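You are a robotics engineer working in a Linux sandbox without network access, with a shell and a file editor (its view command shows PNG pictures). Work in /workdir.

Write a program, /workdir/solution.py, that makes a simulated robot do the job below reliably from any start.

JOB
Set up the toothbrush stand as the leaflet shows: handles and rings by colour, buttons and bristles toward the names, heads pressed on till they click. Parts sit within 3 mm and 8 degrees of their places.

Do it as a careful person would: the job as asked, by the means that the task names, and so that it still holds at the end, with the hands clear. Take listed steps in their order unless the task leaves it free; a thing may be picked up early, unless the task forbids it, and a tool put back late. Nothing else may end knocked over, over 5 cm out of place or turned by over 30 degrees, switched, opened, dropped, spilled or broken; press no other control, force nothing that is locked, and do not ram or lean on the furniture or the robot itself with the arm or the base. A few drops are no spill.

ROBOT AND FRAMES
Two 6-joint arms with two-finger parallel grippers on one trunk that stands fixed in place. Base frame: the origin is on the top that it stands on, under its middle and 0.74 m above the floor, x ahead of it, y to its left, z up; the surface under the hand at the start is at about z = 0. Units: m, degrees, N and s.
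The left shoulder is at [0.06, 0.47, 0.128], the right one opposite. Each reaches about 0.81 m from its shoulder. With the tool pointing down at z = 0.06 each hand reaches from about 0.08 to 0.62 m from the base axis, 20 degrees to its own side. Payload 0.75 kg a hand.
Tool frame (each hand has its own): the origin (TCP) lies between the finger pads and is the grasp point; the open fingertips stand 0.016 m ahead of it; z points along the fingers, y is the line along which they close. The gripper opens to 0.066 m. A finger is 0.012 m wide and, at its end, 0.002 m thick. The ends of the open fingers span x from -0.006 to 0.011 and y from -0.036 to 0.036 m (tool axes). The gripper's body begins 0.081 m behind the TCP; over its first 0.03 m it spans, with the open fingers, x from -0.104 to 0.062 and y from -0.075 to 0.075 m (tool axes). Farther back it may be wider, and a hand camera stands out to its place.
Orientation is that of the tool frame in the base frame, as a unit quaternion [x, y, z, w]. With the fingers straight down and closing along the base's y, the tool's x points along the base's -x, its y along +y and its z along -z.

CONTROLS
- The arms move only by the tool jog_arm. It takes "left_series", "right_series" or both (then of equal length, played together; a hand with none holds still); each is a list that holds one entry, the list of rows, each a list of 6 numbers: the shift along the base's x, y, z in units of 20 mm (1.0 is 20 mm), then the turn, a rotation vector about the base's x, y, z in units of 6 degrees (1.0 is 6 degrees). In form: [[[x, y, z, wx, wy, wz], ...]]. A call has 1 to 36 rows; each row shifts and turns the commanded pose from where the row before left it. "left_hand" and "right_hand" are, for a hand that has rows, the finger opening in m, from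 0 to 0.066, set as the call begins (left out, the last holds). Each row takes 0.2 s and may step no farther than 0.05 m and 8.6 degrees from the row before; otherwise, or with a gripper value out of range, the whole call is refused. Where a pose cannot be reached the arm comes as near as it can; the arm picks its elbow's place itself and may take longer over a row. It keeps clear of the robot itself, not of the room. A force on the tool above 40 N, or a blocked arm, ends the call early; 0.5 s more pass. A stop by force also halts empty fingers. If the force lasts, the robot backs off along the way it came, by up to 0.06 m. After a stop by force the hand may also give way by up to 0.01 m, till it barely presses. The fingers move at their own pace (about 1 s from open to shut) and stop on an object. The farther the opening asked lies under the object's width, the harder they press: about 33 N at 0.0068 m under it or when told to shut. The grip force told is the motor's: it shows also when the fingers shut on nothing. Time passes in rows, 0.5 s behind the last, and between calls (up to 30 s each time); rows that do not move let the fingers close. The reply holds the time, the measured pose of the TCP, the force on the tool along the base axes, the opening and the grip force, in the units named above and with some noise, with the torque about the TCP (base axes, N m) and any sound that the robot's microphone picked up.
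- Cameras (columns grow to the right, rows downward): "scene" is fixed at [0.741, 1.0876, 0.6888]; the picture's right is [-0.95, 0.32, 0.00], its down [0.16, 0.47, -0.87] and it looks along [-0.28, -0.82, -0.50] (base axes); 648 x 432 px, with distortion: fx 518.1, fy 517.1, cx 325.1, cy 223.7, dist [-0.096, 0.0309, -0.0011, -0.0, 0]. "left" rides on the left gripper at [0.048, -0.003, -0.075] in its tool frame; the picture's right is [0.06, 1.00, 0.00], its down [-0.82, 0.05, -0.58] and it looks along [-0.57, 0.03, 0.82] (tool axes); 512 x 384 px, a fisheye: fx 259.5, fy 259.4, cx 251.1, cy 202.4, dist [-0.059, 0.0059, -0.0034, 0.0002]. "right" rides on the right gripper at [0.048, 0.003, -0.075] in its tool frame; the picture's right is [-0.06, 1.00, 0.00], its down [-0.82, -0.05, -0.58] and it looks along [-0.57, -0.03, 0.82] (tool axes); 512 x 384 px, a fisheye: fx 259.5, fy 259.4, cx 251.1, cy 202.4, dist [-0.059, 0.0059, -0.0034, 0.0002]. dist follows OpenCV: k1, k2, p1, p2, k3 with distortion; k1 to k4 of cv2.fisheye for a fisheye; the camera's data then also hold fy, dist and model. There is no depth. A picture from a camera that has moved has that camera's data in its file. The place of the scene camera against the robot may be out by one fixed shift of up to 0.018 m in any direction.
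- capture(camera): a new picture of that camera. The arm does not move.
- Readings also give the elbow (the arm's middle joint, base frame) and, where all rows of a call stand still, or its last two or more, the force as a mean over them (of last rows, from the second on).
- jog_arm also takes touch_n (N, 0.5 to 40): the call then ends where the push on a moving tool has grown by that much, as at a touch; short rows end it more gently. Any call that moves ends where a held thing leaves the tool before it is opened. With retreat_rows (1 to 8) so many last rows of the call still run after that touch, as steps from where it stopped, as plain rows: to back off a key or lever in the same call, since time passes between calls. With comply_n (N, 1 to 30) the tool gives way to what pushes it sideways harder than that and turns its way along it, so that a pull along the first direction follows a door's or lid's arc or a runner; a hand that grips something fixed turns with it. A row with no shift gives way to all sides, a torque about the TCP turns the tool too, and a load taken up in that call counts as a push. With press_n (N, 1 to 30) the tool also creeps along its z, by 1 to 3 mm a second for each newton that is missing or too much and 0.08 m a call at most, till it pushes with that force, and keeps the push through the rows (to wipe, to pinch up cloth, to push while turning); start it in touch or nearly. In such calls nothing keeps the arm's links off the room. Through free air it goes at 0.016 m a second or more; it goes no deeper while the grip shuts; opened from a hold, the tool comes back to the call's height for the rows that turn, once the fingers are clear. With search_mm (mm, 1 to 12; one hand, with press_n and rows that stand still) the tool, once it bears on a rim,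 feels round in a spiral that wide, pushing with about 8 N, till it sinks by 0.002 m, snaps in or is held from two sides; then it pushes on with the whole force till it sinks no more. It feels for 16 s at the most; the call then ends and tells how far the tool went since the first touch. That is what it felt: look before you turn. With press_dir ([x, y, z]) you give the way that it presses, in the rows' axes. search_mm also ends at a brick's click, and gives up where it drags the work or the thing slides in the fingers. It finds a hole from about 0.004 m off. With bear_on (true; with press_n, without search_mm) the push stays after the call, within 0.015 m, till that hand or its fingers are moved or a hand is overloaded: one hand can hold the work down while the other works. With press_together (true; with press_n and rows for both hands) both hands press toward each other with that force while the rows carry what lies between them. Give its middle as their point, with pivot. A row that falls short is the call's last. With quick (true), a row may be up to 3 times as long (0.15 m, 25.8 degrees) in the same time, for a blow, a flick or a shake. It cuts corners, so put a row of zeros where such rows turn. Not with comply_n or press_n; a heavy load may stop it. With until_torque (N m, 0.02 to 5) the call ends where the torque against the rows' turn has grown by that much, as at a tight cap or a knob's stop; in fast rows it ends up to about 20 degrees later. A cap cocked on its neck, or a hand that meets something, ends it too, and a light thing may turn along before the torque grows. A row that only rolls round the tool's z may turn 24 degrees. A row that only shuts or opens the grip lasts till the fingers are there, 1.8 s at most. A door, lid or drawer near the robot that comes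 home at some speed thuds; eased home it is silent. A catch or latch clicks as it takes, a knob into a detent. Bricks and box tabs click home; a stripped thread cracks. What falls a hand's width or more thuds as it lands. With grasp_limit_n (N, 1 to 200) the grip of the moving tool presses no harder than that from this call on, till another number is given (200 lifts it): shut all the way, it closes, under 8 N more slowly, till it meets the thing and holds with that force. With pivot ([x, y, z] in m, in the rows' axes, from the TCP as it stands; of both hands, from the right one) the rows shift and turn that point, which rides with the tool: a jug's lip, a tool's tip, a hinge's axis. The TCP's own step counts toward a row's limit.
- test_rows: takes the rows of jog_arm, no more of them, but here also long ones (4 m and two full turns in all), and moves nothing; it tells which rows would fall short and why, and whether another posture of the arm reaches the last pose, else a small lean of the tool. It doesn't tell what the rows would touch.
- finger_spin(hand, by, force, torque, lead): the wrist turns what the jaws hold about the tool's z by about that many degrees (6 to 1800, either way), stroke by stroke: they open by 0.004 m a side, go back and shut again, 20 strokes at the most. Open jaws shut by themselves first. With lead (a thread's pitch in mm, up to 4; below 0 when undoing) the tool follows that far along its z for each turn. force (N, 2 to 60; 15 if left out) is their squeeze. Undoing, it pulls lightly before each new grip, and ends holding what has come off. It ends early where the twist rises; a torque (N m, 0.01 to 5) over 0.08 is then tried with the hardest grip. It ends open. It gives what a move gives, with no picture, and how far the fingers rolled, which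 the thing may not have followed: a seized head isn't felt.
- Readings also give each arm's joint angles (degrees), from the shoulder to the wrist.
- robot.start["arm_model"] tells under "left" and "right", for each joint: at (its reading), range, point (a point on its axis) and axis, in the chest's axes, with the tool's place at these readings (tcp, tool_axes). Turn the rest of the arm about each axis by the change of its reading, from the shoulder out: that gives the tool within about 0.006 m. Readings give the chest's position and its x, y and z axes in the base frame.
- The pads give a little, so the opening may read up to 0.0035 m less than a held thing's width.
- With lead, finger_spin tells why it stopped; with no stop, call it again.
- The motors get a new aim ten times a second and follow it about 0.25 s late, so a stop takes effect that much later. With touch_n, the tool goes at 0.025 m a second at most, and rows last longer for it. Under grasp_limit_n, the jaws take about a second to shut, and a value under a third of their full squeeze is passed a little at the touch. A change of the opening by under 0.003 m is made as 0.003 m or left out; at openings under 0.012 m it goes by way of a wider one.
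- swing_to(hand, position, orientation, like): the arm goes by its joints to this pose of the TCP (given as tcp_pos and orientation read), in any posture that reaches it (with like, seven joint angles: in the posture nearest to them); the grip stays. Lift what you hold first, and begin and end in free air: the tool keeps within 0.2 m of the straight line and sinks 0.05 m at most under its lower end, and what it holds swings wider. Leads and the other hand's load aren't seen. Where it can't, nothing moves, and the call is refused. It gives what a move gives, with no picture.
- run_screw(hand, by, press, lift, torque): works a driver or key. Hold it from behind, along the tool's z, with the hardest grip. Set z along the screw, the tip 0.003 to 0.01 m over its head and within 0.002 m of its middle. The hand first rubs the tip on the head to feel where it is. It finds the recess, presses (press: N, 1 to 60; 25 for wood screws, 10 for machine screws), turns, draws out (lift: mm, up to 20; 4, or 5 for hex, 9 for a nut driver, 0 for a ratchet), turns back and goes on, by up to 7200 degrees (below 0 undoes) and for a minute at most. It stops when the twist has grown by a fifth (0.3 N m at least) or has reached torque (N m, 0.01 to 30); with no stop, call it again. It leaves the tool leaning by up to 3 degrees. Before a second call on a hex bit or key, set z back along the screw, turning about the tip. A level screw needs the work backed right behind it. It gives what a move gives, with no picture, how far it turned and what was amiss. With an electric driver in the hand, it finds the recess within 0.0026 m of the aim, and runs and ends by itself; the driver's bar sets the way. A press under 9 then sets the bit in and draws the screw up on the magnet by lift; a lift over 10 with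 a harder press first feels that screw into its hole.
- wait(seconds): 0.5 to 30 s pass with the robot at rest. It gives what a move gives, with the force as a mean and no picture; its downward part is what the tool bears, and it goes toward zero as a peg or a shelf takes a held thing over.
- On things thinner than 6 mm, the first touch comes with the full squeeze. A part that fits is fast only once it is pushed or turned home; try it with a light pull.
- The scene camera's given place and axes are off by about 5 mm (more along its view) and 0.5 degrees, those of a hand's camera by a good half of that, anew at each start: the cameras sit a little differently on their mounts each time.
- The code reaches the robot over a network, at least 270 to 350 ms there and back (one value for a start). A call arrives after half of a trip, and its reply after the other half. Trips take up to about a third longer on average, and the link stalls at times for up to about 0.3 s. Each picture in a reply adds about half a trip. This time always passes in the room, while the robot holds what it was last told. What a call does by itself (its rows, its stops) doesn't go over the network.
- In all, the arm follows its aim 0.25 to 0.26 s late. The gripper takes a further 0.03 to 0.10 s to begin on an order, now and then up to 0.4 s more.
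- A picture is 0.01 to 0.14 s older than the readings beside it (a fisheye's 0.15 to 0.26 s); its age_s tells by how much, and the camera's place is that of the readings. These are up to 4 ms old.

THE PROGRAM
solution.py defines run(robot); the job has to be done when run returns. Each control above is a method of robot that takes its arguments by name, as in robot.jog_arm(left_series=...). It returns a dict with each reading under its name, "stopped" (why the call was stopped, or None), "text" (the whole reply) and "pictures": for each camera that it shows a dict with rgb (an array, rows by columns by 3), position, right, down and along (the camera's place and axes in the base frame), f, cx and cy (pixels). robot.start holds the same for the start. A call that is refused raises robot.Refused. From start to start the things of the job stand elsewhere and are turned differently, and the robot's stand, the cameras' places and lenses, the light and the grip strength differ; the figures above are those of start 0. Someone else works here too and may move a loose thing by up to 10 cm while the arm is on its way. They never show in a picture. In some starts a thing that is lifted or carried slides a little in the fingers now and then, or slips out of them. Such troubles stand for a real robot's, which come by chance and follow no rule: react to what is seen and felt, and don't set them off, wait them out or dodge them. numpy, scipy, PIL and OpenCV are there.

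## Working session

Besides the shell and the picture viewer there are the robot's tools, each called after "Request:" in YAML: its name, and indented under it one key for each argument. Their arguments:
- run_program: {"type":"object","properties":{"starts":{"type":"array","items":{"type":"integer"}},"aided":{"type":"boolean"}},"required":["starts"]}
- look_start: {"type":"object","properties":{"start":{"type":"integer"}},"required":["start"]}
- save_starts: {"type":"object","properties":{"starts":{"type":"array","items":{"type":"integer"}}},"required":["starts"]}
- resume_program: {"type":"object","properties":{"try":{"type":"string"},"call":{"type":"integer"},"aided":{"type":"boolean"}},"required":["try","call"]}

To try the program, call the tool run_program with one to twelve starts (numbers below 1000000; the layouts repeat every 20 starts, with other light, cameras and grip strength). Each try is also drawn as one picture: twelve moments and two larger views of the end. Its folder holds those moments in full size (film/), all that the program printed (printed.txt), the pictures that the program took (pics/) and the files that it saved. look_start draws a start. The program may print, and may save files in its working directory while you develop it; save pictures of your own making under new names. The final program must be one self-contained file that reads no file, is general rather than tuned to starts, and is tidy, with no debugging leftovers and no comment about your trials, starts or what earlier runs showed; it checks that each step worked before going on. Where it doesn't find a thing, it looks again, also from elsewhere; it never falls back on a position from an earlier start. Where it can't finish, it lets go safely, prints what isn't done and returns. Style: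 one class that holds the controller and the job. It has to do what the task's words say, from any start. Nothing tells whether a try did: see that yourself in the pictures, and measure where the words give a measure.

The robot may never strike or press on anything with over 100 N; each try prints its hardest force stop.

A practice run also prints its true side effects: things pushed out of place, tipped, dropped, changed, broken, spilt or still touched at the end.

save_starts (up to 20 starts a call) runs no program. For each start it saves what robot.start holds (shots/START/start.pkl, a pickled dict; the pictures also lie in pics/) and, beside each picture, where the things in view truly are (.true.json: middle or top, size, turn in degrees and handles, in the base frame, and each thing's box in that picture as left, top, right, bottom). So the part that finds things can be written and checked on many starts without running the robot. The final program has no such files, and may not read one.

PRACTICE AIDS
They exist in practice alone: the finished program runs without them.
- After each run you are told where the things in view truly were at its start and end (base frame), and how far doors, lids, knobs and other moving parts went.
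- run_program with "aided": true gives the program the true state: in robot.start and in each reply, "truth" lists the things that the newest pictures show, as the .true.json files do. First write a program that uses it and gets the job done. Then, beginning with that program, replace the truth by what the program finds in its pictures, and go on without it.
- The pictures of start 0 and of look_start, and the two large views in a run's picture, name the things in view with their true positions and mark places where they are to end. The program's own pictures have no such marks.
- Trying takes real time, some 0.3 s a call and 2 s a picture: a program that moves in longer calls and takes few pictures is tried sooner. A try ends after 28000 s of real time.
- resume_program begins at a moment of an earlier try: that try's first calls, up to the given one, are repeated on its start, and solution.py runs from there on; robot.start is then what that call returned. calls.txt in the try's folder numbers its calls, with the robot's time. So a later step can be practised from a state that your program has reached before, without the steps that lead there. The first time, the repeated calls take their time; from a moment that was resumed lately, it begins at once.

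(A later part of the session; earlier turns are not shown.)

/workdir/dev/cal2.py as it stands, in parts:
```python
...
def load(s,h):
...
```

```bash
cd /workdir && cat dev/aid.py dev/exp1.py dev/lib.py dev/shots.py dev/build.sh
```

```text
# ================= development only =================
import pickle, sys, time
np.set_printoptions(precision=4, suppress=True, linewidth=170)
class Tap:
    def __init__(s, robot):
        s.r = robot; s.start = robot.start; s.Refused = robot.Refused; s.log = []; s.truth = {}; s.note(robot.start); s.tag = ''
    def note(s, r):
        s.last_truth = r.get('truth', [])
    def __getattr__(s, name):
        def f(**kw):
            r = getattr(s.r, name)(**kw); s.log.append((name, kw, {k: v for k, v in r.items() if k != 'pictures'}, s.tag))
            if 'truth' in r: s.note(r)
            if name == 'jog_arm':
                extra = [l for l in r['text'].split('\n') if not l.startswith(('clock', 'left_', 'right_', 'chest', 'left joints allow', 'right joints allow', 'stops so far'))]
                if extra: LOG('   TEXT', len(s.log), extra)
            return r
        return f
_logf = open('trace.txt', 'w')
def LOG(*a):
    print(*a, file=_logf, flush=True)
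KIND = {'stand': 'stand', 'handle block': 'block', 'peg board': 'board', 'leaflet': 'leaflet', 'brush handle': 'handle', 'marker ring': 'ring', 'brush head': 'head', 'rinse cup': 'cup'}
def kind_of(t):
    return next((v for k, v in KIND.items() if t['name'].endswith(k)), None)
def from_truth(job, truth):
    for t in truth:
        k = kind_of(t)
        if not k: continue
        c = np.array(t['centre']); c[2] = t['foot_top_z'][0]; T = upright(c, t['yaw'] * DEG)
        if k == 'head': T = T @ pose([0, 0.0025, 0])
        job.new_thing(k, T, [.0005, .0005, .0001, .001, .001, .006], t['name'].split()[0] if k in ('handle', 'ring') else None)
    kinds = [t.kind for t in job.things]
    if 'block' not in kinds:
        H = [t for t in job.things if t.kind == 'handle']; P = np.array([t.T[:3, 3] for t in H]); d = np.linalg.svd(P - P.mean(0))[2][0]
        job.new_thing('block', upright(P.mean(0) * [1, 1, 0], np.arctan2(d[1], d[0]) + np.pi / 2), [.002] * 6)
    if 'board' not in kinds:
        H = [t for t in job.things if t.kind == 'head']; P = np.array([t.T[:3, 3] for t in H])
        job.new_thing('board', upright(P.mean(0) * [1, 1, 0], yaw_of(H[0].T)) @ pose([-0.028, 0, 0]), [.002] * 6)
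def tr(job, name, near=None):
    L = [t for t in job.robot.last_truth if name in t['name']]
    if near is not None: L = sorted(L, key=lambda t: np.linalg.norm(np.array(t['centre']) - near))[:1]
    return [(t['centre'], t['yaw'], t['tilt'], t['foot_top_z']) for t in L]
def get(job, kind, colour=None): return next(t for t in job.things if t.kind == kind and (colour is None or t.colour == colour))
MM = np.array([1e3, 1e3, 1e3, 57.3, 57.3, 57.3])
def see(job, v, st):
    S = job.seeming_slope(v, st); prior = S @ job.covariance @ S.T
    starts = [None] if np.trace(prior[:3, :3]) < .003 ** 2 else [np.r_[x, y, 0, 0, 0, 0] for x in np.arange(-.024, .025, .008) for y in np.arange(-.024, .025, .008)]
    F = [f for f in (job.fit(v, st, job.where(st), prior, s) for s in starts) if f]
    if not F: return
    f = max(F, key=lambda f: f.count); ok = f.support > .6 and f.count > 40 and job.absorb(v, st, f, 80)
    LOG('   see', st.name, v.name, f.count, round(f.support, 2), (f.nudge * MM).round(1), ok and round(f.odds))
def snap(job, h, tag, stand=True, also=()):
    job.robot.tag = tag; v = job.capture(h)
    if h != 'scene' and stand: see(job, v, get(job, 'stand'))
    for t in also:
        if t.kind == 'handle': see(job, v, t)
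    job.shots.append(dict(tag=tag, cam=h, n=len(job.robot.log), image=v.image.astype(np.uint8), T=v.T, focal=v.focal, centre=v.centre, dist=v.dist, fisheye=v.fisheye, tool=job.tool(h) if h != 'scene' else None, opening=job.arms[h].opening if h != 'scene' else None, truth=job.robot.last_truth, things=[(t.name, job.where(t)) for t in job.things]))
    return v
def park(job, h): job.go_to_posture(h, np.array([0, -35, 95, 0, 90, 0]) * DEG)
def calibrate(job, h):
    v = job.capture(h)
    LOG('fingers', job.fit_fingers(v), job.arms[h].error[MOUNT])
    c = get(job, 'stand').T[:3, 3]; az = np.arctan2(*(c - SHOULDER[h])[1::-1])
    for da, pitch, back, z in ((0, 10, .1, .2), (40, 25, .08, .16), (-40, 25, .08, .16), (0, 45, .12, .13), (80, 0, .03, .14), (-80, 0, .03, .14), (0, -10, 0, .12)):
        R = hand_axes(az + da * DEG, pitch * DEG); T = pose(c - back * about(2, az + da * DEG)[:, 0] + z * UP, R); q = backward(h, T)
        if job.ease(q) < 0 or job.clearance(h, q, OPEN)[0] < .03: continue
        job.travel(h, T); v = snap(job, h, 'cal'); job.fit_fingers(v)
    LOG(h, job.arms[h].error[OFFSETS] / DEG, job.arms[h].error[MOUNT])
def grasp_pose(az, pitch, height, depth):
    R = hand_axes(az, pitch); return pose(height * UP - R @ (PAD - depth * UP), R)
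def say(job, h, what, T=None):
    r = job.reading; a = job.arms[h]
    job.states.append(dict(n=len(job.robot.log), what=what, h=h, q=a.q, aim=a.aim, tool=job.tool(h), T=T, trim=a.trim, slack=a.slack, F=r[h + '_ft_force'], M=r[h + '_ft_torque']))
    LOG(len(job.robot.log), what, 'miss' if T is not None else '', (gap(T, job.tool(h)) * MM).round(1) if T is not None else '', 'F', r[h + '_ft_force'], 'w', r[h + '_gripper_width'], r[h + '_finger_force'])
def choose(job, h, thing, goal, height, depth, opening, pitches, azs=None, free=False, hover=.04):
    best = None
    for pitch in list(pitches) + [p for p in (0, 15, 30, 45, 60) if p not in pitches]:
        for az in (np.arange(0, 360, 15) if azs is None else azs):
            G = grasp_pose(az * DEG, pitch * DEG, height, depth)
            q = backward(h, np.array([thing.T @ G, shifted(thing.T @ G, hover * UP)]))
            if job.ease(q).min() < 0: continue
            c0 = job.clearance(h, q, opening, skip=[thing], apart=True).min()
            if c0 < .002: continue
            for spin in (np.arange(0, 360, 30) if free else [0]):
                g = goal @ upright([0, 0, 0], spin * DEG); q2 = backward(h, np.array([g @ G, shifted(g @ G, hover * UP)]))
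                if job.ease(q2).min() < 0: continue
                c = min(c0, job.clearance(h, q2, opening, skip=[thing], apart=True).min())
                s = min(c, .012) * 100 - abs(pitch - pitches[0]) / 60 - abs(q2[0, 5]) * .1 - abs(q[0, 5]) * .05
                if c > .002 and (best is None or s > best[0]): best = (s, G, g, az, pitch, c)
    LOG('chosen', thing.name, best and best[3:]); return best[1:3]
def pick(job, h, thing, G, opening, hover=.04, lift=.04, force=200):
    job.fingers(h, opening); T = thing.T @ G
    if thing.kind == 'handle': job.loosen(thing, [.001, .001, .0002, .015, .015, 0])
    job.travel(h, shifted(T, hover * UP)); snap(job, h, 'above ' + thing.name, False, [thing])
    job.line(h, shifted(T, .01 * UP)); snap(job, h, 'near ' + thing.name, False, [thing]); T = thing.T @ G if thing.kind != 'handle' else thing.T @ G
    job.line(h, T); say(job, h, 'down', T); job.settle(h, T); say(job, h, 'settled', T); snap(job, h, 'at ' + thing.name, False, [thing])
    job.fingers(h, 0, force); say(job, h, 'shut', T)
    job.reset(thing, inverse(job.tool(h)) @ thing.T, [.001] * 3 + [.02] * 3, h); job.arms[h].load = thing
    snap(job, h, 'shut ' + thing.name, False); LOG(tr(job, thing.name if thing.colour is None else thing.colour, job.where(thing)[:3, 3]))
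    for k in (.005, .01, .02, lift):
        job.line(h, shifted(T, k * UP), touching=True); say(job, h, 'lift %g' % k, shifted(T, k * UP))
    snap(job, h, 'lifted ' + thing.name, False, [thing]); LOG(tr(job, thing.name if thing.colour is None else thing.colour, job.where(thing)[:3, 3]), job.where(thing)[:3, 3])
def let_go(job, h, thing, opening, up=.05):
    T = job.where(thing); job.fingers(h, opening); say(job, h, 'opened'); job.reset(thing, T, [.001] * 3 + [.02] * 3); job.arms[h].load = None
    job.line(h, shifted(job.tool(h), up * UP), touching=True); say(job, h, 'up')
def lower(job, h, thing, goal, heights, name, pic=(), touching=True, stop=1):
    for z in heights:
        T = shifted(goal, z * UP) @ inverse(thing.T); job.line(h, T, step=.002, touching=touching); say(job, h, 'lower %g' % z, T)
        if z in pic: snap(job, h, 'lower ' + thing.name); LOG(tr(job, name, job.where(thing)[:3, 3]), job.where(thing)[:3, 3])
        if gap(T, job.tool(h))[2] > stop: return False
    return True
def hover_at(job, h, thing, goal, z, name):
    job.travel(h, shifted(goal, (z + .016) * UP) @ inverse(thing.T)); snap(job, h, 'over ' + thing.name, True, [thing])
    lower(job, h, thing, goal, [z + .01, z + .006, z + .003], name, touching=False); snap(job, h, 'hover ' + thing.name, True, [thing])
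    lower(job, h, thing, goal, [z + .001, z], name, touching=False)
    T = shifted(goal, z * UP) @ inverse(thing.T); job.settle(h, T, thing.T[:3, 3]); say(job, h, 'hover', T); snap(job, h, 'hover ' + thing.name, True, [thing])
    LOG(tr(job, name, job.where(thing)[:3, 3]), job.where(thing)[:3, 3], goal[:3, 3])
def search(job, h, thing, goal, name, n=10, mm=3):
    job.send(h, [], rest=2, press_n=n, search_mm=mm, press_dir=[0, 0, -1]); say(job, h, 'searched', goal @ inverse(thing.T))
    job.send(h, [], rest=3); say(job, h, 'still', goal @ inverse(thing.T))
    a = job.arms[h]; a.aim = forward(h, a.q + job.lead(h, a.q)[0] + a.trim); a.slack = np.zeros(6)
    snap(job, h, 'searched ' + thing.name); LOG(tr(job, name, job.where(thing)[:3, 3]), job.where(thing)[:3, 3])
def again(job, h, th, nm, f):
    for attempt in range(3):
        try: return f()
        except Setback as e:
            LOG('SETBACK', e); p = job.where(th)[:3, 3]; job.arms[h].load = None; job.reset(th, job.where(th), [.001] * 6); job.fingers(h, .05)
            job.line(h, shifted(job.tool(h), .05 * UP), touching=True); snap(job, h, 'lost', False); L = tr(job, nm, p); snap(job, 'scene', 'lost'); L = L or tr(job, nm, p); LOG(L)
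            c, yaw, tilt, z = L[0]
            if tilt > 10 and th.kind != 'ring': return
            job.reset(th, upright([c[0], c[1], z[0]], yaw * DEG), [.001, .001, .0002, .002, .002, .01])
def run(robot):
    robot = Tap(robot); job = ToothbrushJob(robot); job.shots = []; job.states = []; from_truth(job, robot.start['truth']); job.table_ends = [-.70, .59]
    try:
        st = get(job, 'stand'); hh = 'right' if get(job, 'handle').T[1, 3] < 0 else 'left'; oh = HANDS[hh == 'left']
        park(job, 'left'); park(job, 'right'); snap(job, 'scene', 'scene')
        calibrate(job, hh)
        for i, pitches, off in ((3, [0, 15, 30], 0), (2, [30, 45], .002)):
            th = get(job, 'handle', COLOURS[i]); nm = COLOURS[i] + ' brush'
            def f():
                goal = st.T @ pose([HOLE_X[i], 0, HOLE_FLOOR])
                G, goal = choose(job, hh, th, goal, .088, .004 if pitches[0] == 0 else .008, .05, pitches)
                pick(job, hh, th, G, .05, hover=.06)
                goal = st.T @ pose([HOLE_X[i] + off, 0, HOLE_FLOOR])
                hover_at(job, hh, th, goal, .023, nm)
                if lower(job, hh, th, goal, [.020, .017, .014], nm, (.014,), stop=.0025): lower(job, hh, th, goal, [.007, .003, 0, -.002], nm, (-.002,))
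                else: search(job, hh, th, goal, nm)
                let_go(job, hh, th, .05, .06); snap(job, hh, 'placed'); LOG(tr(job, nm), goal[:3, 3]); job.reset(th, st.T @ pose([HOLE_X[i], 0, HOLE_FLOOR]), [.0005, .0005, .0001] + [.02] * 3)
            again(job, hh, th, nm, f)
        park(job, hh); calibrate(job, oh); h = oh
        for i, pitches in ((3, [0, 15, 30]), (2, [30, 45])):
            hd = get(job, 'handle', COLOURS[i]); th = get(job, 'ring', COLOURS[i]); nm = COLOURS[i] + ' marker'
            def f():
                goal = hd.T @ pose([0, 0, SHOULDER_Z])
                G, goal = choose(job, h, th, goal, .005, .004 if pitches[0] == 0 else .002, .032, pitches, free=True)
                pick(job, h, th, G, .032)
                job.travel(h, shifted(goal, .05 * UP) @ inverse(th.T)); snap(job, h, 'look', True, [hd]); goal[:3, 3] = carry(hd.T, [0, 0, SHOULDER_Z + .015]) - .015 * UP
                hover_at(job, h, th, goal, .034, nm)
                lower(job, h, th, goal, [.028, .02, .013, .010, .007, .004, .001, -.002], nm, (.02, .01, -.002), stop=.004)
                let_go(job, h, th, .032); snap(job, h, 'placed', True, [hd]); LOG(tr(job, nm), goal[:3, 3]); job.reset(th, goal, [.0005] * 3 + [.01] * 3)
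            again(job, h, th, nm, f)
        heads = sorted([t for t in job.things if t.kind == 'head'], key=lambda t: -t.T[0, 3])
        for th, i, pitches, height in ((heads[0], 3, [0, 15, 30], .066), (heads[1], 2, [45, 30], .025)):
            hd = get(job, 'handle', COLOURS[i]); nm = 'fresh'
            def f():
                goal = st.T @ pose([HOLE_X[i], 0, HOLE_FLOOR + HEAD_SEAT])
                G, goal = choose(job, h, th, goal, height, .004, .036, pitches, azs=[90, 270] if height > .05 else None)
                pick(job, h, th, G, .036, hover=.05)
                job.travel(h, shifted(goal, .05 * UP) @ inverse(th.T)); snap(job, h, 'look', True, [hd]); goal[:3, 3] = carry(hd.T, [0, 0, SHAFT_TOP]) - (SHAFT_TOP - HEAD_SEAT) * UP
                hover_at(job, h, th, goal, .026, nm)
                lower(job, h, th, goal, [.022, .019, .016, .012, .008, .004, .001, -.002, -.005, -.009, -.014, -.02, -.026], nm, (.016, .001, -.009, -.026))
                job.line(h, job.tool(h), touching=True)
                let_go(job, h, th, .036, .06); snap(job, h, 'placed'); LOG(tr(job, nm, goal[:3, 3]), goal[:3, 3]); job.reset(th, goal, [.0005] * 3 + [.01] * 3)
            again(job, h, th, nm, f)
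    except Exception:
        import traceback; LOG(traceback.format_exc()); print(traceback.format_exc()[-300:])
    pickle.dump(dict(shots=job.shots, states=job.states, log=robot.log), open('log.pkl', 'wb'))
import os,sys,pickle,json,glob,time
import numpy as np
_src=''.join(open(f).read() for f in sorted(glob.glob('/workdir/src/*.py')))+open('/workdir/dev/aid.py').read().replace("open('trace.txt', 'w')","sys.stdout")
open('/tmp/_sol.py','w').write(_src)
exec(compile(_src,'/tmp/_sol.py','exec'))
def start_of(i): return pickle.load(open(f'/workdir/shots/{i}/start.pkl','rb'))
def truth_of(i,cams=('scene','left','right')):
    out=[]
    for c in cams:
        for t in json.load(open(f'/workdir/shots/{i}/pics/000_{c}.true.json'))['things']:
            if not any(t['name']==o['name'] and t['centre']==o['centre'] for o in out): out.append(t)
    return out
def job_of(i):
    class R: start=start_of(i); Refused=Exception
    return ToothbrushJob(R)
def save(path,img): cv2.imwrite(path,np.clip(img,0,255).astype(np.uint8)[...,::-1])
def tile(ims,c):
    h=max(i.shape[0] for i in ims); w=max(i.shape[1] for i in ims)
    ims=[np.pad(i,((0,h-i.shape[0]),(0,w-i.shape[1]),(0,0))) for i in ims]
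    ims+= [np.zeros_like(ims[0])]*(-len(ims)%c)
    return np.vstack([np.hstack(ims[k:k+c]) for k in range(0,len(ims),c)])
def label(im,s):
    im=np.ascontiguousarray(np.clip(im,0,255).astype(np.uint8)); cv2.putText(im,str(s),(3,13),0,.45,(255,255,0),1,cv2.LINE_AA); return im
def shot_view(s):
    v=Record(name=s['cam'],image=s['image'].astype(np.float32),T=s['T'],focal=s['focal'],centre=s['centre'],dist=s['dist'],fisheye=s['fisheye'])
    v.blocked=np.zeros(v.image.shape[:2],np.uint8); return v
def zoom(v,c,half,z,pts=()):
    x0,y0=int(c[0]-half[0]),int(c[1]-half[1])
    M=np.array([[z,0,-x0*z+(z-1)/2],[0,z,-y0*z+(z-1)/2]],float)
    im=cv2.warpAffine(np.clip(v.image,0,255).astype(np.uint8),M,(int(2*half[0]*z),int(2*half[1]*z)),flags=cv2.INTER_CUBIC)
    for uv,col in pts:
        for p in np.reshape(uv,(-1,2)):
            q=M@np.r_[p,1]
            if np.abs(q).max()<5000: cv2.circle(im,(int(q[0]*8),int(q[1]*8)),8,col,-1,cv2.LINE_AA,3)
    return im
def outline_px(v,kind,T,px=2.5):
    eye=carry(inverse(T),v.T[:3,3]); return project(v,carry(T,outline(kind,eye,px*np.linalg.norm(eye)/v.focal[0])[0]))
def rect(v,T,half,z0,z1,res,grid=.005,facing=None):
    eye=carry(inverse(T),v.T[:3,3]); b=np.arctan2(eye[1],eye[0]) if facing is None else facing; side=np.array([-np.sin(b),np.cos(b),0])
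    u=np.arange(-half,half,res); z=np.arange(z1,z0,-res)
    im=sample(v.image,project(v,carry(T,u[None,:,None]*side+z[:,None,None]*UP))); im=np.ascontiguousarray(np.clip(im*255/np.percentile(im,99.5),0,255).astype(np.uint8))
    for k in np.arange(np.ceil(z0/grid),z1/grid):
        r=int(round((z1-k*grid)/res)); im[min(r,len(im)-1),::4]=(255,0,0)
        if k%2==0: cv2.putText(im,'%d'%round(k*grid*1e3),(0,r),0,.4,(255,255,0))
    for k in np.arange(-2,3): 
        c=int(round((half+k*grid)/res))
        if 0<=c<im.shape[1]: im[::4,c]=(255,0,0)
    return im
def shots(run): return pickle.load(open(f'/workdir/runs/{run}/log.pkl','rb'))['shots']
def fake_job(s,things=()):
    """a job whose arm stands as in this shot, with exact camera"""
    job=job_of(8); v=shot_view(s); h=s['cam']
    if h!='scene':
        a=job.arms[h]; a.q=backward(h,s['tool']); a.opening=s['opening']; a.mount=inverse(s['tool'])@s['T']
        job.arms[HANDS[h=='left']].q=np.array([0,-35,95,0,90,0])*DEG
        v.blocked=job.robot_mask(v)
    else: v.given=s['T']
    return job,v
def kind_name(n): return n.split()[-1]
exec(open('/workdir/dev/lib.py').read())
# usage: shots.py run pattern [cols] [zoom] [cx cy hw hh]
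import re
sh=pickle.load(open(f'/workdir/runs/{sys.argv[1]}/log.pkl','rb'))['shots']
cols=int(sys.argv[3]) if len(sys.argv)>3 else 3; z=float(sys.argv[4]) if len(sys.argv)>4 else 1
box=[float(x) for x in sys.argv[5:9]] or [256,192,256,192]
ims=[]
for k,s in enumerate(sh):
    if re.search(sys.argv[2],f"{k} {s['tag']}"): ims.append(label(zoom(shot_view(s),box[:2],box[2:],z),f"{k} {s['tag']}"))
save('/tmp/m.png',tile(ims,cols))
#!/bin/bash
# usage: dev/build.sh [extra files]  -> solution.py
cd /workdir && cat src/*.py "$@" > solution.py && python3 -c "import ast;ast.parse(open('solution.py').read())" && wc -l solution.py
```

View /workdir/start0/pics/000_scene.png

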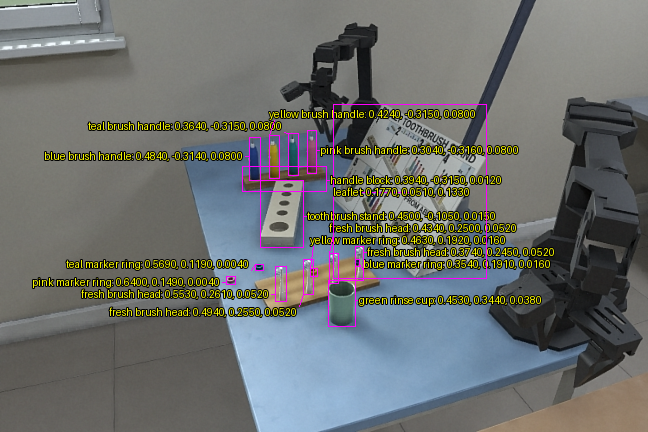

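```bash
cd /workdir && ls runs/010_start8 runs/010_start8/film && cat runs/010_start8/trace.txt | tail -130 | cut -c1-220
```

```text
runs/010_start8:
calls.txt
film
film.png
log.pkl
pics
printed.txt
solution.py
trace.txt

runs/010_start8/film:
00_0s.png
01_26s.png
02_55s.png
03_79s.png
04_109s.png
05_156s.png
06_208s.png
07_280s.png
08_351s.png
09_435s.png
10_542s.png
11_647s.png
168 settled miss [1.7 0.8 0.1 0.  0.3 0.2] F [-4.3, 4.4, -1.9] w 0.0319 0.1
170 shut miss [ 3.7  0.8  0.2  0.1 -0.   0.1] F [-1.5, 4.0, -0.5] w 0.0158 31.2
[([0.028, -0.205, 0.004], 94.0, 0, [0.0, 0.008])]
172 lift 0.005 miss [-1.1 -0.8 -0.8 -0.2 -0.2 -0.1] F [0.3, -1.1, -4.0] w 0.0158 31.3
173 lift 0.01 miss [-1.  -0.2  0.1 -0.4 -0.4 -0.1] F [-0.1, -0.1, -4.1] w 0.0158 31.2
174 lift 0.02 miss [-0.8 -0.5 -0.  -0.2 -0.2 -0.3] F [0.0, -0.4, -4.7] w 0.0158 30.4
175 lift 0.04 miss [-1.5 -0.2  0.3 -0.1 -0.1  0.2] F [-1.5, 0.3, -4.2] w 0.0158 31.1
[([0.023, -0.207, 0.044], 94.0, 0, [0.04, 0.048])] [ 0.0169 -0.2042  0.0399]
   see stand right 92 0.98 [ 0.7 -0.1  0.  -0.  -0.1 -0.1] 1
   see pink handle right 107 0.82 [ 0.9 -0.7 -0.4  0.6 -0.4  0. ] 9
   see stand right 93 1.0 [ 0.2 -0.   0.2 -0.  -0.1 -0. ] 1
181 lower 0.044 miss [ 1.   0.1  2.7  0.1 -0.3 -0. ] F [3.3, 6.3, 1.6] w 0.0158 31.4
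182 lower 0.04 miss [ 0.2  0.6 -2.   0.  -0.   0.1] F [0.7, 1.7, 2.6] w 0.0158 31.2
183 lower 0.037 miss [-0.5 -0.5  1.4 -0.1  0.  -0.1] F [4.0, 6.4, 2.2] w 0.0158 30.6
   see stand right 81 0.99 [-0.1  0.   0.1  0.   0.  -0. ] 1
185 lower 0.035 miss [-0.2  1.1  0.2  0.2  0.1  0.1] F [-1.9, 0.5, 3.3] w 0.0158 31.0
186 lower 0.034 miss [ 0.8 -0.2 -0.3 -0.1 -0.2 -0. ] F [4.2, 5.9, 0.3] w 0.0158 30.8
187 hover miss [ 0.2  0.1 -0.2 -0.1 -0.2 -0. ] F [3.1, 5.9, 0.6] w 0.0158 31.3
   see stand right 77 1.0 [-0.2 -0.2  0.  -0.   0.  -0. ] 1
[([0.194, -0.025, 0.167], 102.0, 0, [0.163, 0.171])] [ 0.1904 -0.0232  0.1635] [ 0.1901 -0.0235  0.13  ]
189 lower 0.028 miss [-1.8 -0.3 -0.   0.3  0.4 -0.1] F [-0.8, 0.7, 3.4] w 0.0158 31.2
190 lower 0.02 miss [-0.7  0.3  0.7  0.2  0.5 -0.1] F [-0.9, 1.9, 2.8] w 0.0158 30.8
   see stand right 62 0.94 [-0.  -0.2 -0.1 -0.   0.  -0. ] 1
[([0.193, -0.025, 0.155], 102.0, 1, [0.15, 0.159])] [ 0.1894 -0.0229  0.1506]
192 lower 0.013 miss [-0.2  0.5 -0.9  0.1  0.4 -0. ] F [0.3, 0.2, 1.7] w 0.0158 30.9
193 lower 0.01 miss [-0.4  0.4  0.2  0.1  0.5 -0.1] F [0.0, 0.4, 2.0] w 0.0158 30.7
   see stand right 51 0.94 [ 0.1 -0.1  0.   0.  -0.  -0. ] 1
[([0.193, -0.025, 0.144], 102.0, 0, [0.14, 0.148])] [ 0.1895 -0.0229  0.14  ]
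195 lower 0.007 miss [-0.5  1.   1.4  0.3  0.6 -0.2] F [1.3, 2.3, 4.8] w 0.0158 31.0
196 lower 0.004 miss [-0.4  2.9  4.3  1.1  0.6 -0.4] F [0.9, 4.8, 7.4] w 0.0158 30.8
197 opened   F [0.4, -0.1, 0.8] w 0.0318 0.1
198 up   F [1.2, -0.7, -4.3] w 0.0318 0.1
   see stand right 84 1.0 [ 0.3 -0.1  0.1 -0.  -0.1  0. ] 1
   see pink handle right 97 0.76 [ 0.4 -0.1 -0.1 -0.2 -0.1  0. ] 4
[([0.191, -0.023, 0.132], 106.0, 0, [0.128, 0.136])] [ 0.1901 -0.0235  0.13  ]
chosen head (90, 0, np.float64(0.04446944515240603))
205 down miss [ 0.6 -0.2  0.3 -0.1 -0.2 -0.3] F [0.4, 1.1, 3.4] w 0.0358 0.1
210 settled miss [ 1.1  0.3  0.4  0.1 -0.4 -0. ] F [4.5, 3.2, 0.3] w 0.0358 0.0
212 shut miss [ 0.3  0.8  0.7  0.5 -0.2  0.1] F [2.8, 3.4, 1.4] w 0.0099 30.5
[([0.237, -0.332, 0.052], -90.0, 0, [0.012, 0.092])]
214 lift 0.005 miss [-0.5  0.3 -0.5  0.3  0.2  0.1] F [-0.5, -1.5, -4.4] w 0.0099 31.1
215 lift 0.01 miss [-0.6  0.1 -0.2  0.1  0.3 -0. ] F [0.0, -0.7, -3.8] w 0.0099 30.3
216 lift 0.02 miss [-0.2  0.5 -0.6  0.1  0.4 -0.1] F [-0.6, -0.4, -4.8] w 0.0099 30.7
217 lift 0.04 miss [-0.2  0.3 -0.6  0.   0.5 -0. ] F [-0.4, -0.4, -3.9] w 0.0099 31.1
[([0.236, -0.332, 0.091], -90.0, 0, [0.051, 0.131])] [ 0.2392 -0.3341  0.0509]
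   see stand right 217 0.99 [-1.2 -0.4 -0.2 -0.   0.2  0.1] 2
   see yellow handle right 87 0.85 [ 0.3  0.6 -0.1 -0.2 -0.  -0. ] 8
   see stand right 222 1.0 [-0.2 -0.2 -0.1 -0.   0.  -0. ] 1
223 lower 0.036 miss [ 1.1 -1.8  1.  -0.2 -0.2 -0.2] F [2.7, 9.6, 3.8] w 0.0099 30.7
224 lower 0.032 miss [-0.5  1.  -2.1 -0.2  0.3 -0.1] F [1.1, 1.9, 3.7] w 0.0099 31.7
225 lower 0.029 miss [-0.1 -0.4  0.5  0.2 -0.1 -0. ] F [2.9, 9.8, 3.6] w 0.0099 31.2
   see stand right 227 1.0 [-0.3 -0.1  0.1  0.   0.   0. ] 2
227 lower 0.027 miss [ 0.1 -0.1 -0.1  0.2  0.1  0. ] F [-0.2, 2.7, 3.1] w 0.0099 30.8
228 lower 0.026 miss [ 0.6 -0.7  0.7 -0.1 -0.1  0. ] F [0.4, -1.7, 0.7] w 0.0099 31.0
233 hover miss [-0.5  1.6 -0.7  0.4  0.1  0.1] F [1.2, 9.0, 2.6] w 0.0099 30.6
   see stand right 225 0.99 [ 0.  -0.1  0.1  0.  -0.  -0. ] 1
[([0.175, -0.074, 0.205], -101.0, 1, [0.164, 0.245])] [ 0.1777 -0.0749  0.1643] [ 0.1784 -0.0771  0.139 ]
235 lower 0.022 miss [-0.3 -0.4 -0.5 -0.2  0.3 -0.3] F [1.8, 7.3, 1.7] w 0.0099 31.0
236 lower 0.019 miss [-0.4 -0.8  0.3 -0.2  0.3 -0.3] F [1.9, 5.0, 1.3] w 0.0099 31.0
237 lower 0.016 miss [-0.3 -0.9  2.9  0.2  0.1 -0.2] F [2.5, 6.9, 5.0] w 0.0099 30.6
   see stand right 226 1.0 [-0.1  0.1  0.   0.  -0.   0. ] 0
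[([0.175, -0.077, 0.198], -102.0, 0, [0.158, 0.238])] [ 0.1779 -0.0775  0.1578]
239 lower 0.012 miss [ 0.6  0.8  7.   0.9 -0.3 -0.1] F [2.1, 4.0, 13.1] w 0.0099 31.2
240 lower 0.008 miss [ 0.4  0.7 11.   1.5 -0.4 -0. ] F [1.6, 3.2, 16.4] w 0.0099 30.8
241 lower 0.004 miss [-0.   0.3 14.8  2.1 -0.6  0. ] F [0.2, -0.6, 16.6] w 0.0099 31.2
242 lower 0.001 miss [-2.4  1.9 14.8  2.4 -0.5  0.3] F [-1.1, 0.2, 15.4] w 0.01 31.2
   see stand right 225 0.99 [-1.4 -0.2 -0.7 -0.1  0.2  0.1] 11
[([0.179, -0.073, 0.195], -101.0, 18, [0.154, 0.236])] [ 0.1749 -0.0716  0.1522]
244 lower -0.002 miss [-5.4  3.5 12.8  2.3 -0.1  0.5] F [-2.6, 2.8, 15.5] w 0.0099 30.4
245 lower -0.005 miss [-6.1  3.9 11.7  1.9 -0.   0.7] F [-0.8, 4.3, 16.4] w 0.0099 30.8
246 lower -0.009 miss [-5.2  3.8 15.6  2.6 -0.4  0.6] F [-1.0, 4.3, 21.5] w 0.0099 31.1
   see stand right 228 1.0 [ 0.5  0.2  0.1  0.  -0.1 -0. ] 3
[([0.179, -0.073, 0.19], -101.0, 23, [0.149, 0.231])] [ 0.1731 -0.0696  0.1452]
248 lower -0.014 miss [-5.6  3.7 19.8  3.1 -0.3  0.6] F [-3.7, -0.4, 19.1] w 0.0099 30.9
249 lower -0.02 miss [-6.2  4.  24.8  3.9 -0.4  0.4] F [-3.3, 0.9, 24.9] w 0.0099 30.8
250 lower -0.026 miss [-7.8  5.7 29.5  4.7 -0.3  0.5] F [-5.0, -0.7, 26.1] w 0.0099 30.6
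   see stand right 227 0.99 [-0.  -0.3 -0.2 -0.  -0.   0. ] 1
[([0.179, -0.07, 0.189], -101.0, 28, [0.149, 0.229])] [ 0.1709 -0.065   0.1424]
   TEXT 253 ['heard: thud']
253 opened   F [-0.6, -1.8, -0.1] w 0.0358 0.1
254 up   F [-2.5, -7.6, -5.0] w 0.0358 0.0
   see stand right 207 1.0 [-0.1 -0.3 -0.  -0.  -0.   0. ] 1
[([0.09, -0.146, 0.006], -115.0, 91, [-0.001, 0.014])] [ 0.1784 -0.0771  0.139 ]
chosen head (np.int64(270), 45, np.float64(0.013677592063473019))
262 down miss [ 0.7 -0.3  1.3  0.  -0.2  0. ] F [1.1, 1.5, 2.9] w 0.0358 0.0
267 settled miss [-0.4  0.1  0.2  0.1 -0.2 -0.1] F [4.4, 2.8, -2.9] w 0.0358 0.0
269 shut miss [-0.9 -0.   0.4  0.4 -0.1 -0. ] F [4.3, 3.3, -1.0] w 0.0076 31.2
[([0.172, -0.333, 0.052], -81.0, 1, [0.012, 0.092])]
271 lift 0.005 miss [-0.3  0.1 -0.9  0.   0.2 -0.1] F [-1.3, -0.6, -4.2] w 0.0076 31.0
272 lift 0.01 miss [-0.1  0.5 -0.  -0.   0.3 -0.2] F [-0.7, -1.3, -4.2] w 0.0076 30.3
273 lift 0.02 miss [-0.7  0.2 -0.7 -0.   0.2 -0.1] F [-1.7, -1.3, -4.5] w 0.0076 31.4
274 lift 0.04 miss [-0.4  0.5 -0.5  0.2  0.2 -0.2] F [-1.6, 0.7, -4.5] w 0.0076 31.2
[([0.173, -0.332, 0.091], -81.0, 1, [0.051, 0.131])] [ 0.1806 -0.3326  0.0511]
   see stand right 26 1.0 [ 0.6  0.4 -0.6  0.1 -0.1  0.1] False
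   see pink handle right 27 0.64 [ 0.7  1.1 -0.7  0.1 -0.  -0. ] False
   see stand right 49 1.0 [ 0.8  0.3 -0.5  0.1 -0.1  0.1] 2
280 lower 0.036 miss [-0.7 -0.3  0.1 -0.   0.1  0.1] F [0.7, 2.1, 2.5] w 0.0076 31.0
281 lower 0.032 miss [ 0.5 -0.4 -2.5 -0.5 -0.2 -0.3] F [2.5, 3.2, 2.4] w 0.0076 31.1
282 lower 0.029 miss [-0.4  0.4  1.6  0.2  0.1  0.1] F [0.1, -0.8, 1.3] w 0.0076 31.0
   see stand right 86 1.0 [ 0.1  0.1 -0.1  0.  -0.   0. ] 1
284 lower 0.027 miss [-0.5  0.3  0.   0.1  0.1  0. ] F [2.2, 2.9, 2.5] w 0.0076 30.7
285 lower 0.026 miss [-0.9 -0.3 -0.4  0.1  0.1  0.2] F [2.5, 3.5, 2.7] w 0.0076 30.6
290 hover miss [-0.3 -0.8  2.  -0.   0.1  0.3] F [-5.6, -7.3, -2.4] w 0.0076 31.5
   see stand right 97 1.0 [ 0.1 -0.1 -0.3  0.  -0.   0. ] 2
[([0.181, -0.022, 0.206], -92.0, 1, [0.166, 0.246])] [ 0.1896 -0.024   0.1669] [ 0.1902 -0.0233  0.139 ]
292 lower 0.022 miss [-0.4  0.5 -0.4  0.3  0.2  0. ] F [0.9, 1.9, 1.9] w 0.0076 31.2
293 lower 0.019 miss [-0.6  1.2  1.2  0.5  0.1  0.1] F [0.4, 1.8, 2.5] w 0.0076 31.1
294 lower 0.016 miss [ 0.1  0.8  0.9  0.4 -0.1  0.1] F [0.8, -0.2, 2.2] w 0.0076 31.3
   see stand right 117 1.0 [ 0.3  0.   0.1  0.1 -0.  -0. ] 2
[([0.182, -0.021, 0.195], -92.0, 1, [0.155, 0.235])] [ 0.1904 -0.0219  0.1558]
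296 lower 0.012 miss [ 0.8  1.1  0.9  0.4 -0.  -0. ] F [0.7, 1.8, 2.4] w 0.0076 30.9
297 lower 0.008 miss [0.6 1.1 0.8 0.4 0.  0.1] F [1.6, 1.8, 3.2] w 0.0076 30.8
298 lower 0.004 miss [ 0.7  0.1  0.3  0.1 -0.1 -0.2] F [7.3, 9.3, 1.4] w 0.0076 31.6
299 lower 0.001 miss [ 0.6  0.2  0.7  0.3 -0.3 -0.1] F [1.2, 1.5, 2.6] w 0.0076 31.3
   see stand right 166 1.0 [ 0.2 -0.2 -0.2  0.1 -0.  -0. ] 2
[([0.183, -0.022, 0.18], -92.0, 0, [0.14, 0.22])] [ 0.1911 -0.0228  0.1404]
301 lower -0.002 miss [-0.4  0.9  2.   0.5  0.1 -0. ] F [3.5, 4.9, 6.8] w 0.0076 31.0
302 lower -0.005 miss [-1.4  1.7  4.6  0.9  0.5 -0. ] F [4.0, 4.9, 9.6] w 0.0076 30.7
303 lower -0.009 miss [-2.3  2.4  8.3  1.5  0.7  0.1] F [3.6, 2.3, 11.8] w 0.0076 30.8
   see stand right 138 1.0 [ 0.1 -0.1 -0.2  0.  -0.   0. ] 1
[([0.178, -0.02, 0.177], -90.0, 5, [0.137, 0.218])] [ 0.1875 -0.02    0.1383]
305 lower -0.014 miss [-3.5  2.8 13.   2.1  0.9 -0. ] F [3.9, 3.8, 14.8] w 0.0078 31.2
306 lower -0.02 miss [-3.9  3.7 19.1  2.8  0.9  0. ] F [3.1, 2.8, 17.1] w 0.0078 30.7
307 lower -0.026 miss [-5.3  4.1 24.6  3.5  1.   0.2] F [-0.3, -0.6, 19.4] w 0.0078 31.0
   see stand right 118 1.0 [-0.1  0.2  0.1  0.   0.  -0. ] 0
[([0.174, -0.018, 0.176], -89.0, 11, [0.135, 0.217])] [ 0.1843 -0.0169  0.1376]
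310 opened   F [2.6, 3.4, 2.7] w 0.0358 0.0
311 up   F [-0.7, -0.8, -4.3] w 0.0358 0.1
   see stand right 18 1.0 [ 0.4 -0.1  0.  -0.  -0.1  0.1] False
[([0.128, 0.014, 0.006], -117.0, 91, [-0.001, 0.014])] [ 0.1902 -0.0233  0.139 ]
```

```bash
cd /workdir && cat /tmp/a.py; cat dev/srv.py; python3 - <<'E'
import pickle
L=pickle.load(open('/workdir/runs/010_start8/log.pkl','rb'))['log']
print(L[100][1]); print(L[100][2]['text'])
print({k:v for k,v in L[100][2].items() if k not in('text','truth')})
E
```

```text
exec(open('/workdir/dev/lib.py').read())
np.set_printoptions(precision=2,suppress=True,linewidth=200,formatter={'float':lambda x:'%6.2f'%x})
def history(run,st,h):
    D=pickle.load(open(f'/workdir/runs/{run}/log.pkl','rb')); job=job_of(st)
    S={s['n']:s for s in D['states'] if s['h']==h}; n0=min(S); aim=S[n0]['aim']; out=[]
    for n,(name,kw,r,tag) in enumerate(D['log'],1):
        if n<n0 or name!='jog_arm' or h+'_series' not in kw: continue
        if n>n0:
            for row in kw[h+'_series'][0]: aim=nudged(aim,np.array(row)*([.02]*3+[6*DEG]*3))
        if 'press_n' in kw: break
        job.reading=r; q=job.read_joints(h); out.append((n,q,joints_near(h,aim,q),len(kw[h+'_series'][0]),S[n]['what'] if n in S else ''))
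    return out
if __name__=='__main__':
  for run,st,h,a,b in (('010_start8',8,'left',20,54),('010_start8',8,'right',133,155),('010_start8',8,'right',220,238)):
    H=history(run,st,h); print(run,h)
    for (n0,q0,c0,_,_),(n,q,c,k,w) in zip(H,H[1:]):
        if a<=n<=b: print('%3d %2d'%(n,k),'dcmd',((c-c0)/DEG)[:5],'dq',((q-q0)/DEG)[:5],'e',(c-q)/DEG,w)
    print(weight_torque(h,H[25][1]))
from cal2 import *
def readq(r,h):
    q=joints(r,h);J=jac(h,q);W=np.diag([1e4]*3+[1e3]*3);pp,RR=fk(h,q)
    A=np.vstack([W@J,np.eye(6)/.0005]);b=np.r_[W@np.r_[np.array(r[h+'_tcp_pos'])-pp,lg(Rot.from_quat(r[h+'_orientation']).as_matrix()@RR.T)],np.zeros(6)]
    return q+np.linalg.lstsq(A,b,rcond=None)[0]
if __name__=='__main__':
 for s,h in((11,'right'),(11,'left'),(17,'right'),(17,'left'),(10,'left')):
    D=pickle.load(open(f'runs/004_start{s}/log.pkl','rb'))
    L=[e for e in D['log'] if e['h']==h and e['tag']!='open']
    Q=np.array([readq(e['r'],h) for e in L]);G=np.array([grav(h,q) for q in Q]);dq=np.diff(Q,axis=0,prepend=Q[:1]);mv=abs(dq)>.004
    def lag(x):
        return np.array([ik(h,e['cmd'][0]+x[:3],e['cmd'][1]@rv(x[3:6]))-q for e,q in zip(L,Q)])
    def res(x):
        E=lag(x);return np.r_[((E+x[6:12]*G-(x[12:18]+x[18:24]*abs(G))*np.sign(dq))*mv).ravel()/.002,x[6:]/.02]
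    r=least_squares(res,np.zeros(24),x_scale=.001,loss='soft_l1');x=r.x
    print(s,h,'dp',(x[:3]*1e3).round(1),np.degrees(x[3:6]).round(2),'sag',np.degrees(x[6:12]).round(3),'\n   f',np.degrees(x[12:18]).round(2),np.degrees(x[18:]).round(3),'res',np.degrees(r.fun[:Q.size].reshape(-1,6).std(0)*.002).round(2))
    if (s,h)==(17,'right'):
        E=lag(x)
        for i in range(0,34): print(np.degrees(dq[i]).round(1),np.degrees(E[i]).round(2),G[i,1:5].round(1))
{'camera': 'left'}
taken
{'stopped': None, 'taken': ''}
```

```bash
cd /workdir && python3 /tmp/a.py; python3 - <<'E'
import pickle
L=pickle.load(open('/workdir/runs/010_start8/log.pkl','rb'))['log']
print(L[221][1]); print(L[221][2]['text'])
print({k:v for k,v in L[221][2].items() if k not in('text','truth')})
E
```

```text
010_start8 left
 23  3 dcmd [  0.70  -1.00   0.14  -0.32  -0.40] dq [  0.23  -0.15   0.16  -0.39  -0.60] e [  0.82  -0.83   0.06  -0.95   0.02   1.20] 
 24  3 dcmd [ -0.55  -0.01  -0.01   0.39   0.39] dq [  0.00  -0.15   0.05   0.43   0.10] e [  0.27  -0.69  -0.00  -0.99   0.31   1.05] 
 25  3 dcmd [ -0.05   0.99  -0.97  -0.33   0.09] dq [ -0.09   0.01   0.01  -0.01  -0.00] e [  0.30   0.29  -0.98  -1.31   0.40   1.63] 
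 26  3 dcmd [  0.56   0.13  -0.07  -0.18   0.09] dq [  0.09   0.29  -0.20  -0.42   0.52] e [  0.77   0.14  -0.85  -1.07  -0.02   0.98] 
 27  3 dcmd [ -0.56  -1.06   1.06   0.39  -0.64] dq [ -0.09  -0.30   0.19   0.39  -0.71] e [  0.30  -0.62   0.01  -1.08   0.05   0.70] settled
 29  6 dcmd [  0.00   0.00   0.00   0.00   0.00] dq [  0.00   0.00   0.00   0.00   0.00] e [  0.30  -0.62   0.01  -1.08   0.05   0.70] shut
 31  5 dcmd [  0.53  -0.22  -1.58  -0.31   1.52] dq [  0.20   0.02  -0.78  -0.29   1.41] e [  0.63  -0.87  -0.79  -1.10   0.16   1.07] lift 0.005
 32  5 dcmd [ -0.49  -0.40  -0.63   0.13   1.02] dq [  0.01  -0.34  -0.50   0.03   0.92] e [  0.13  -0.93  -0.92  -0.99   0.25   0.67] lift 0.01
 33  6 dcmd [  0.00  -0.75  -1.30  -0.00   2.03] dq [ -0.06  -0.86  -1.11   0.06   1.97] e [  0.20  -0.82  -1.10  -1.06   0.32   0.87] lift 0.02
 34  9 dcmd [ -0.00  -1.29  -2.75  -0.01   4.02] dq [ -0.16  -1.03  -3.07  -0.00   4.40] e [  0.36  -1.08  -0.79  -1.06  -0.06   1.11] lift 0.04
 36 36 dcmd [-25.81  57.33 -94.71  -0.49  37.49] dq [-25.42  56.33 -93.79  -0.58  36.72] e [ -0.04  -0.09  -1.70  -0.97   0.71  -0.22] 
 37  6 dcmd [ -0.00   3.38   4.33   0.00  -7.09] dq [ -0.00   2.86   4.74  -0.02  -7.36] e [ -0.04   0.44  -2.11  -0.94   0.98  -0.22] 
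 39  5 dcmd [ -0.33  -1.87   0.38   0.41  -0.72] dq [ -0.39   0.06  -0.86   0.52   0.02] e [  0.02  -1.49  -0.88  -1.05   0.24  -0.25] lower 0.033
 40  8 dcmd [  0.54  -0.66   2.87  -0.37  -1.93] dq [  0.00  -0.15   1.88  -0.28  -1.09] e [  0.55  -2.00   0.11  -1.14  -0.60  -0.17] lower 0.029
 41  5 dcmd [  0.05  -0.80   2.12   0.15  -1.68] dq [  0.08  -0.07   1.70  -0.03  -1.82] e [  0.52  -2.74   0.53  -0.96  -0.45   0.22] lower 0.026
 43  5 dcmd [ -0.54  -0.89   1.15   0.04  -0.42] dq [  0.05  -1.73   2.62  -0.07  -1.46] e [ -0.07  -1.90  -0.94  -0.84   0.58  -0.37] lower 0.024
 44  3 dcmd [ -0.09   2.56  -2.03   0.12   0.97] dq [ -0.05   0.95  -1.28   0.18   1.09] e [ -0.11  -0.29  -1.69  -0.91   0.47  -0.41] lower 0.023
 45  3 dcmd [ -0.04  -1.92   1.00  -0.19  -0.49] dq [ -0.08  -0.05   0.04  -0.09  -0.33] e [ -0.06  -2.16  -0.74  -1.01   0.30  -0.15] 
 46  3 dcmd [  0.59  -0.14   0.11   0.13   0.01] dq [  0.01  -0.07   0.03  -0.01   0.22] e [  0.51  -2.23  -0.65  -0.87   0.09   0.51] 
 47  3 dcmd [  0.03  -0.07   0.08   0.03  -0.21] dq [  0.01  -0.37   0.32   0.01  -0.60] e [  0.53  -1.92  -0.89  -0.85   0.48   0.56] 
 48  3 dcmd [  0.02   2.08  -1.13   0.02   0.57] dq [ -0.02   0.34  -0.43  -0.01   0.51] e [  0.58  -0.18  -1.59  -0.83   0.54   0.51] 
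 49  3 dcmd [  0.05  -1.80   1.00   0.03  -0.27] dq [  0.01  -0.58   1.20   0.13  -0.71] e [  0.61  -1.40  -1.79  -0.93   0.98  -0.07] hover
 51  5 dcmd [  0.05   1.94  -0.08  -0.24  -0.12] dq [  0.06   0.80  -0.48  -0.05   0.42] e [  0.61  -0.26  -1.39  -1.13   0.44  -0.09] lower 0.02
 52  3 dcmd [  0.00  -1.78   0.94   0.00  -0.75] dq [  0.04   0.09  -0.21  -0.10   0.09] e [  0.57  -2.13  -0.23  -1.03  -0.40   0.01] lower 0.017
 53  5 dcmd [ -0.56  -0.17   0.90   0.12  -0.73] dq [  0.04  -0.02   0.19   0.10  -0.40] e [ -0.02  -2.28   0.47  -1.01  -0.73   0.56] lower 0.014
[  0.00  10.12   4.32  -0.07   0.02  -0.00]
010_start8 right
133 23 dcmd [-19.36   9.98 -41.59   0.33  32.05] dq [-18.64  10.46 -42.46   0.22  32.26] e [ -0.24  -1.00  -0.56  -0.39   0.65  -0.15] 
135  4 dcmd [ -0.01  -0.55   0.92  -0.26  -0.24] dq [ -0.11  -0.61   1.00  -0.38  -0.31] e [ -0.14  -0.95  -0.63  -0.27   0.72  -0.15] 
137  6 dcmd [  0.63   1.39   0.99   0.31  -1.04] dq [  0.07   0.04   1.45   0.06  -1.38] e [  0.43   0.41  -1.09  -0.02   1.05  -0.12] lower 0.044
138  5 dcmd [  0.04   0.14   0.23   0.15  -0.41] dq [  0.17   0.40   0.12   0.23   0.01] e [  0.29   0.14  -0.98  -0.10   0.64   0.22] lower 0.04
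139  5 dcmd [ -0.68  -1.52   0.61  -0.19  -0.97] dq [ -0.13  -0.59   0.35   0.01  -0.94] e [ -0.25  -0.79  -0.73  -0.30   0.60  -0.23] lower 0.037
141  6 dcmd [ -0.01   1.59   0.58  -0.07  -0.38] dq [ -0.10   0.40   0.83  -0.11  -0.66] e [ -0.16   0.40  -0.98  -0.27   0.89   0.01] lower 0.035
142  3 dcmd [  0.64   0.04  -1.01   0.16   0.32] dq [  0.04   0.05  -0.03   0.14   0.00] e [  0.43   0.39  -1.95  -0.25   1.20   0.68] hover
144  6 dcmd [  0.06   0.10   1.87  -0.23  -1.26] dq [  0.06   0.23   0.51  -0.23  -0.63] e [  0.43   0.26  -0.58  -0.24   0.57   0.71] lower 0.028
145  8 dcmd [  0.00   0.21   1.25   0.11  -1.46] dq [ -0.00   0.20   1.10   0.02  -1.40] e [  0.44   0.27  -0.42  -0.15   0.51   0.20] lower 0.02
147  8 dcmd [ -0.02   0.21   1.06   0.01  -1.24] dq [ -0.01   0.10   1.50   0.06  -1.70] e [  0.43   0.37  -0.87  -0.20   0.96  -0.28] lower 0.013
148  5 dcmd [  0.00   0.10   0.44   0.00  -0.54] dq [ -0.01   0.12   0.39  -0.01  -0.52] e [  0.44   0.35  -0.81  -0.20   0.94  -0.28] lower 0.01
150  5 dcmd [ -0.58   0.09   0.43   0.03  -0.53] dq [  0.01   0.19   0.24   0.01  -0.38] e [ -0.16   0.25  -0.62  -0.18   0.78   0.07] lower 0.007
151  6 dcmd [  0.00  -1.08   0.43   0.00  -0.54] dq [ -0.01  -0.03   0.76   0.11  -0.71] e [ -0.14  -0.79  -0.95  -0.29   0.95   0.27] lower 0.004
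152  5 dcmd [  0.00   1.30   0.42  -0.11  -0.54] dq [  0.01   0.26   0.09  -0.21  -0.29] e [ -0.15   0.26  -0.62  -0.19   0.70   0.57] lower 0.001
153  6 dcmd [ -0.00   0.12   0.42   0.11  -0.54] dq [ -0.01   0.19   0.55   0.01  -0.70] e [ -0.14   0.19  -0.75  -0.09   0.86   0.06] lower -0.002
155  6 dcmd [  0.00  -0.00   0.00   0.00   0.00] dq [  0.02   0.01   0.07  -0.00  -0.14] e [ -0.16   0.17  -0.82  -0.09   1.00   0.06] opened
[  0.00   7.00   4.36  -0.03   0.11   0.00]
010_start8 right
221  5 dcmd [ -0.58  -1.46   2.98   0.33  -1.89] dq [ -0.07  -1.30   2.69   0.39  -1.80] e [ -0.59  -1.48   0.36   0.79  -0.11   0.34] 
223  7 dcmd [  0.64  -0.30   1.64  -0.19  -1.22] dq [  0.00  -0.49   1.71  -0.39  -0.99] e [  0.04  -1.29   0.29   0.99  -0.35   0.23] lower 0.036
224  6 dcmd [  0.08   1.22   0.85   0.37  -1.05] dq [  0.09   0.39   0.84   0.49  -1.08] e [  0.04  -0.46   0.30   0.87  -0.32  -0.31] lower 0.032
225  3 dcmd [ -0.00  -1.40   0.70  -0.28  -0.58] dq [ -0.00  -0.61   0.91  -0.21  -0.77] e [  0.03  -1.26   0.09   0.80  -0.13  -0.36] lower 0.029
227  5 dcmd [ -0.58   1.06   0.28   0.01  -0.23] dq [ -0.06   0.01   0.47   0.11  -0.44] e [ -0.48  -0.21  -0.10   0.70   0.07  -0.28] lower 0.027
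228  3 dcmd [  0.63   0.09   0.04  -0.11   0.00] dq [  0.00   0.04  -0.02  -0.19   0.17] e [  0.14  -0.15  -0.04   0.78  -0.09   0.26] lower 0.026
229  3 dcmd [  0.06   0.06   0.06   0.16  -0.17] dq [  0.10   0.04   0.21  -0.00  -0.26] e [  0.10  -0.13  -0.19   0.95  -0.00   0.24] 
230  3 dcmd [ -0.62   0.02  -0.95   0.09   0.28] dq [  0.01   0.05  -0.31   0.21   0.25] e [ -0.53  -0.16  -0.82   0.82   0.03  -0.27] 
231  3 dcmd [ -0.04  -1.01   0.89  -0.21  -0.33] dq [ -0.00  -0.03   0.02  -0.29   0.04] e [ -0.56  -1.14   0.05   0.90  -0.34  -0.29] 
232  3 dcmd [ -0.04  -0.00   0.14   0.24  -0.20] dq [  0.00   0.01  -0.01   0.00  -0.01] e [ -0.61  -1.15   0.19   1.14  -0.54  -0.31] 
233  3 dcmd [ -0.04  -0.01   0.14   0.16  -0.19] dq [ -0.02   0.00   0.26   0.39  -0.67] e [ -0.62  -1.16   0.07   0.92  -0.06  -0.25] hover
235  5 dcmd [ -0.01  -0.12   0.79  -0.33  -0.33] dq [ -0.10  -0.02   0.75  -0.01  -0.11] e [ -0.53  -1.25   0.11   0.60  -0.28   0.05] lower 0.022
236  5 dcmd [  0.60  -0.05   0.64   0.00  -0.59] dq [  0.00  -0.15   0.63  -0.02  -0.52] e [  0.06  -1.15   0.13   0.62  -0.35  -0.45] lower 0.019
237  5 dcmd [  0.00  -0.04   0.63   0.00  -0.59] dq [ -0.01  -0.30   0.50  -0.02  -0.58] e [  0.07  -0.89   0.26   0.64  -0.36  -0.34] lower 0.016
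[  0.00   7.00   4.36  -0.03   0.11   0.00]
{'camera': 'right'}
taken
{'stopped': None, 'taken': ''}
```

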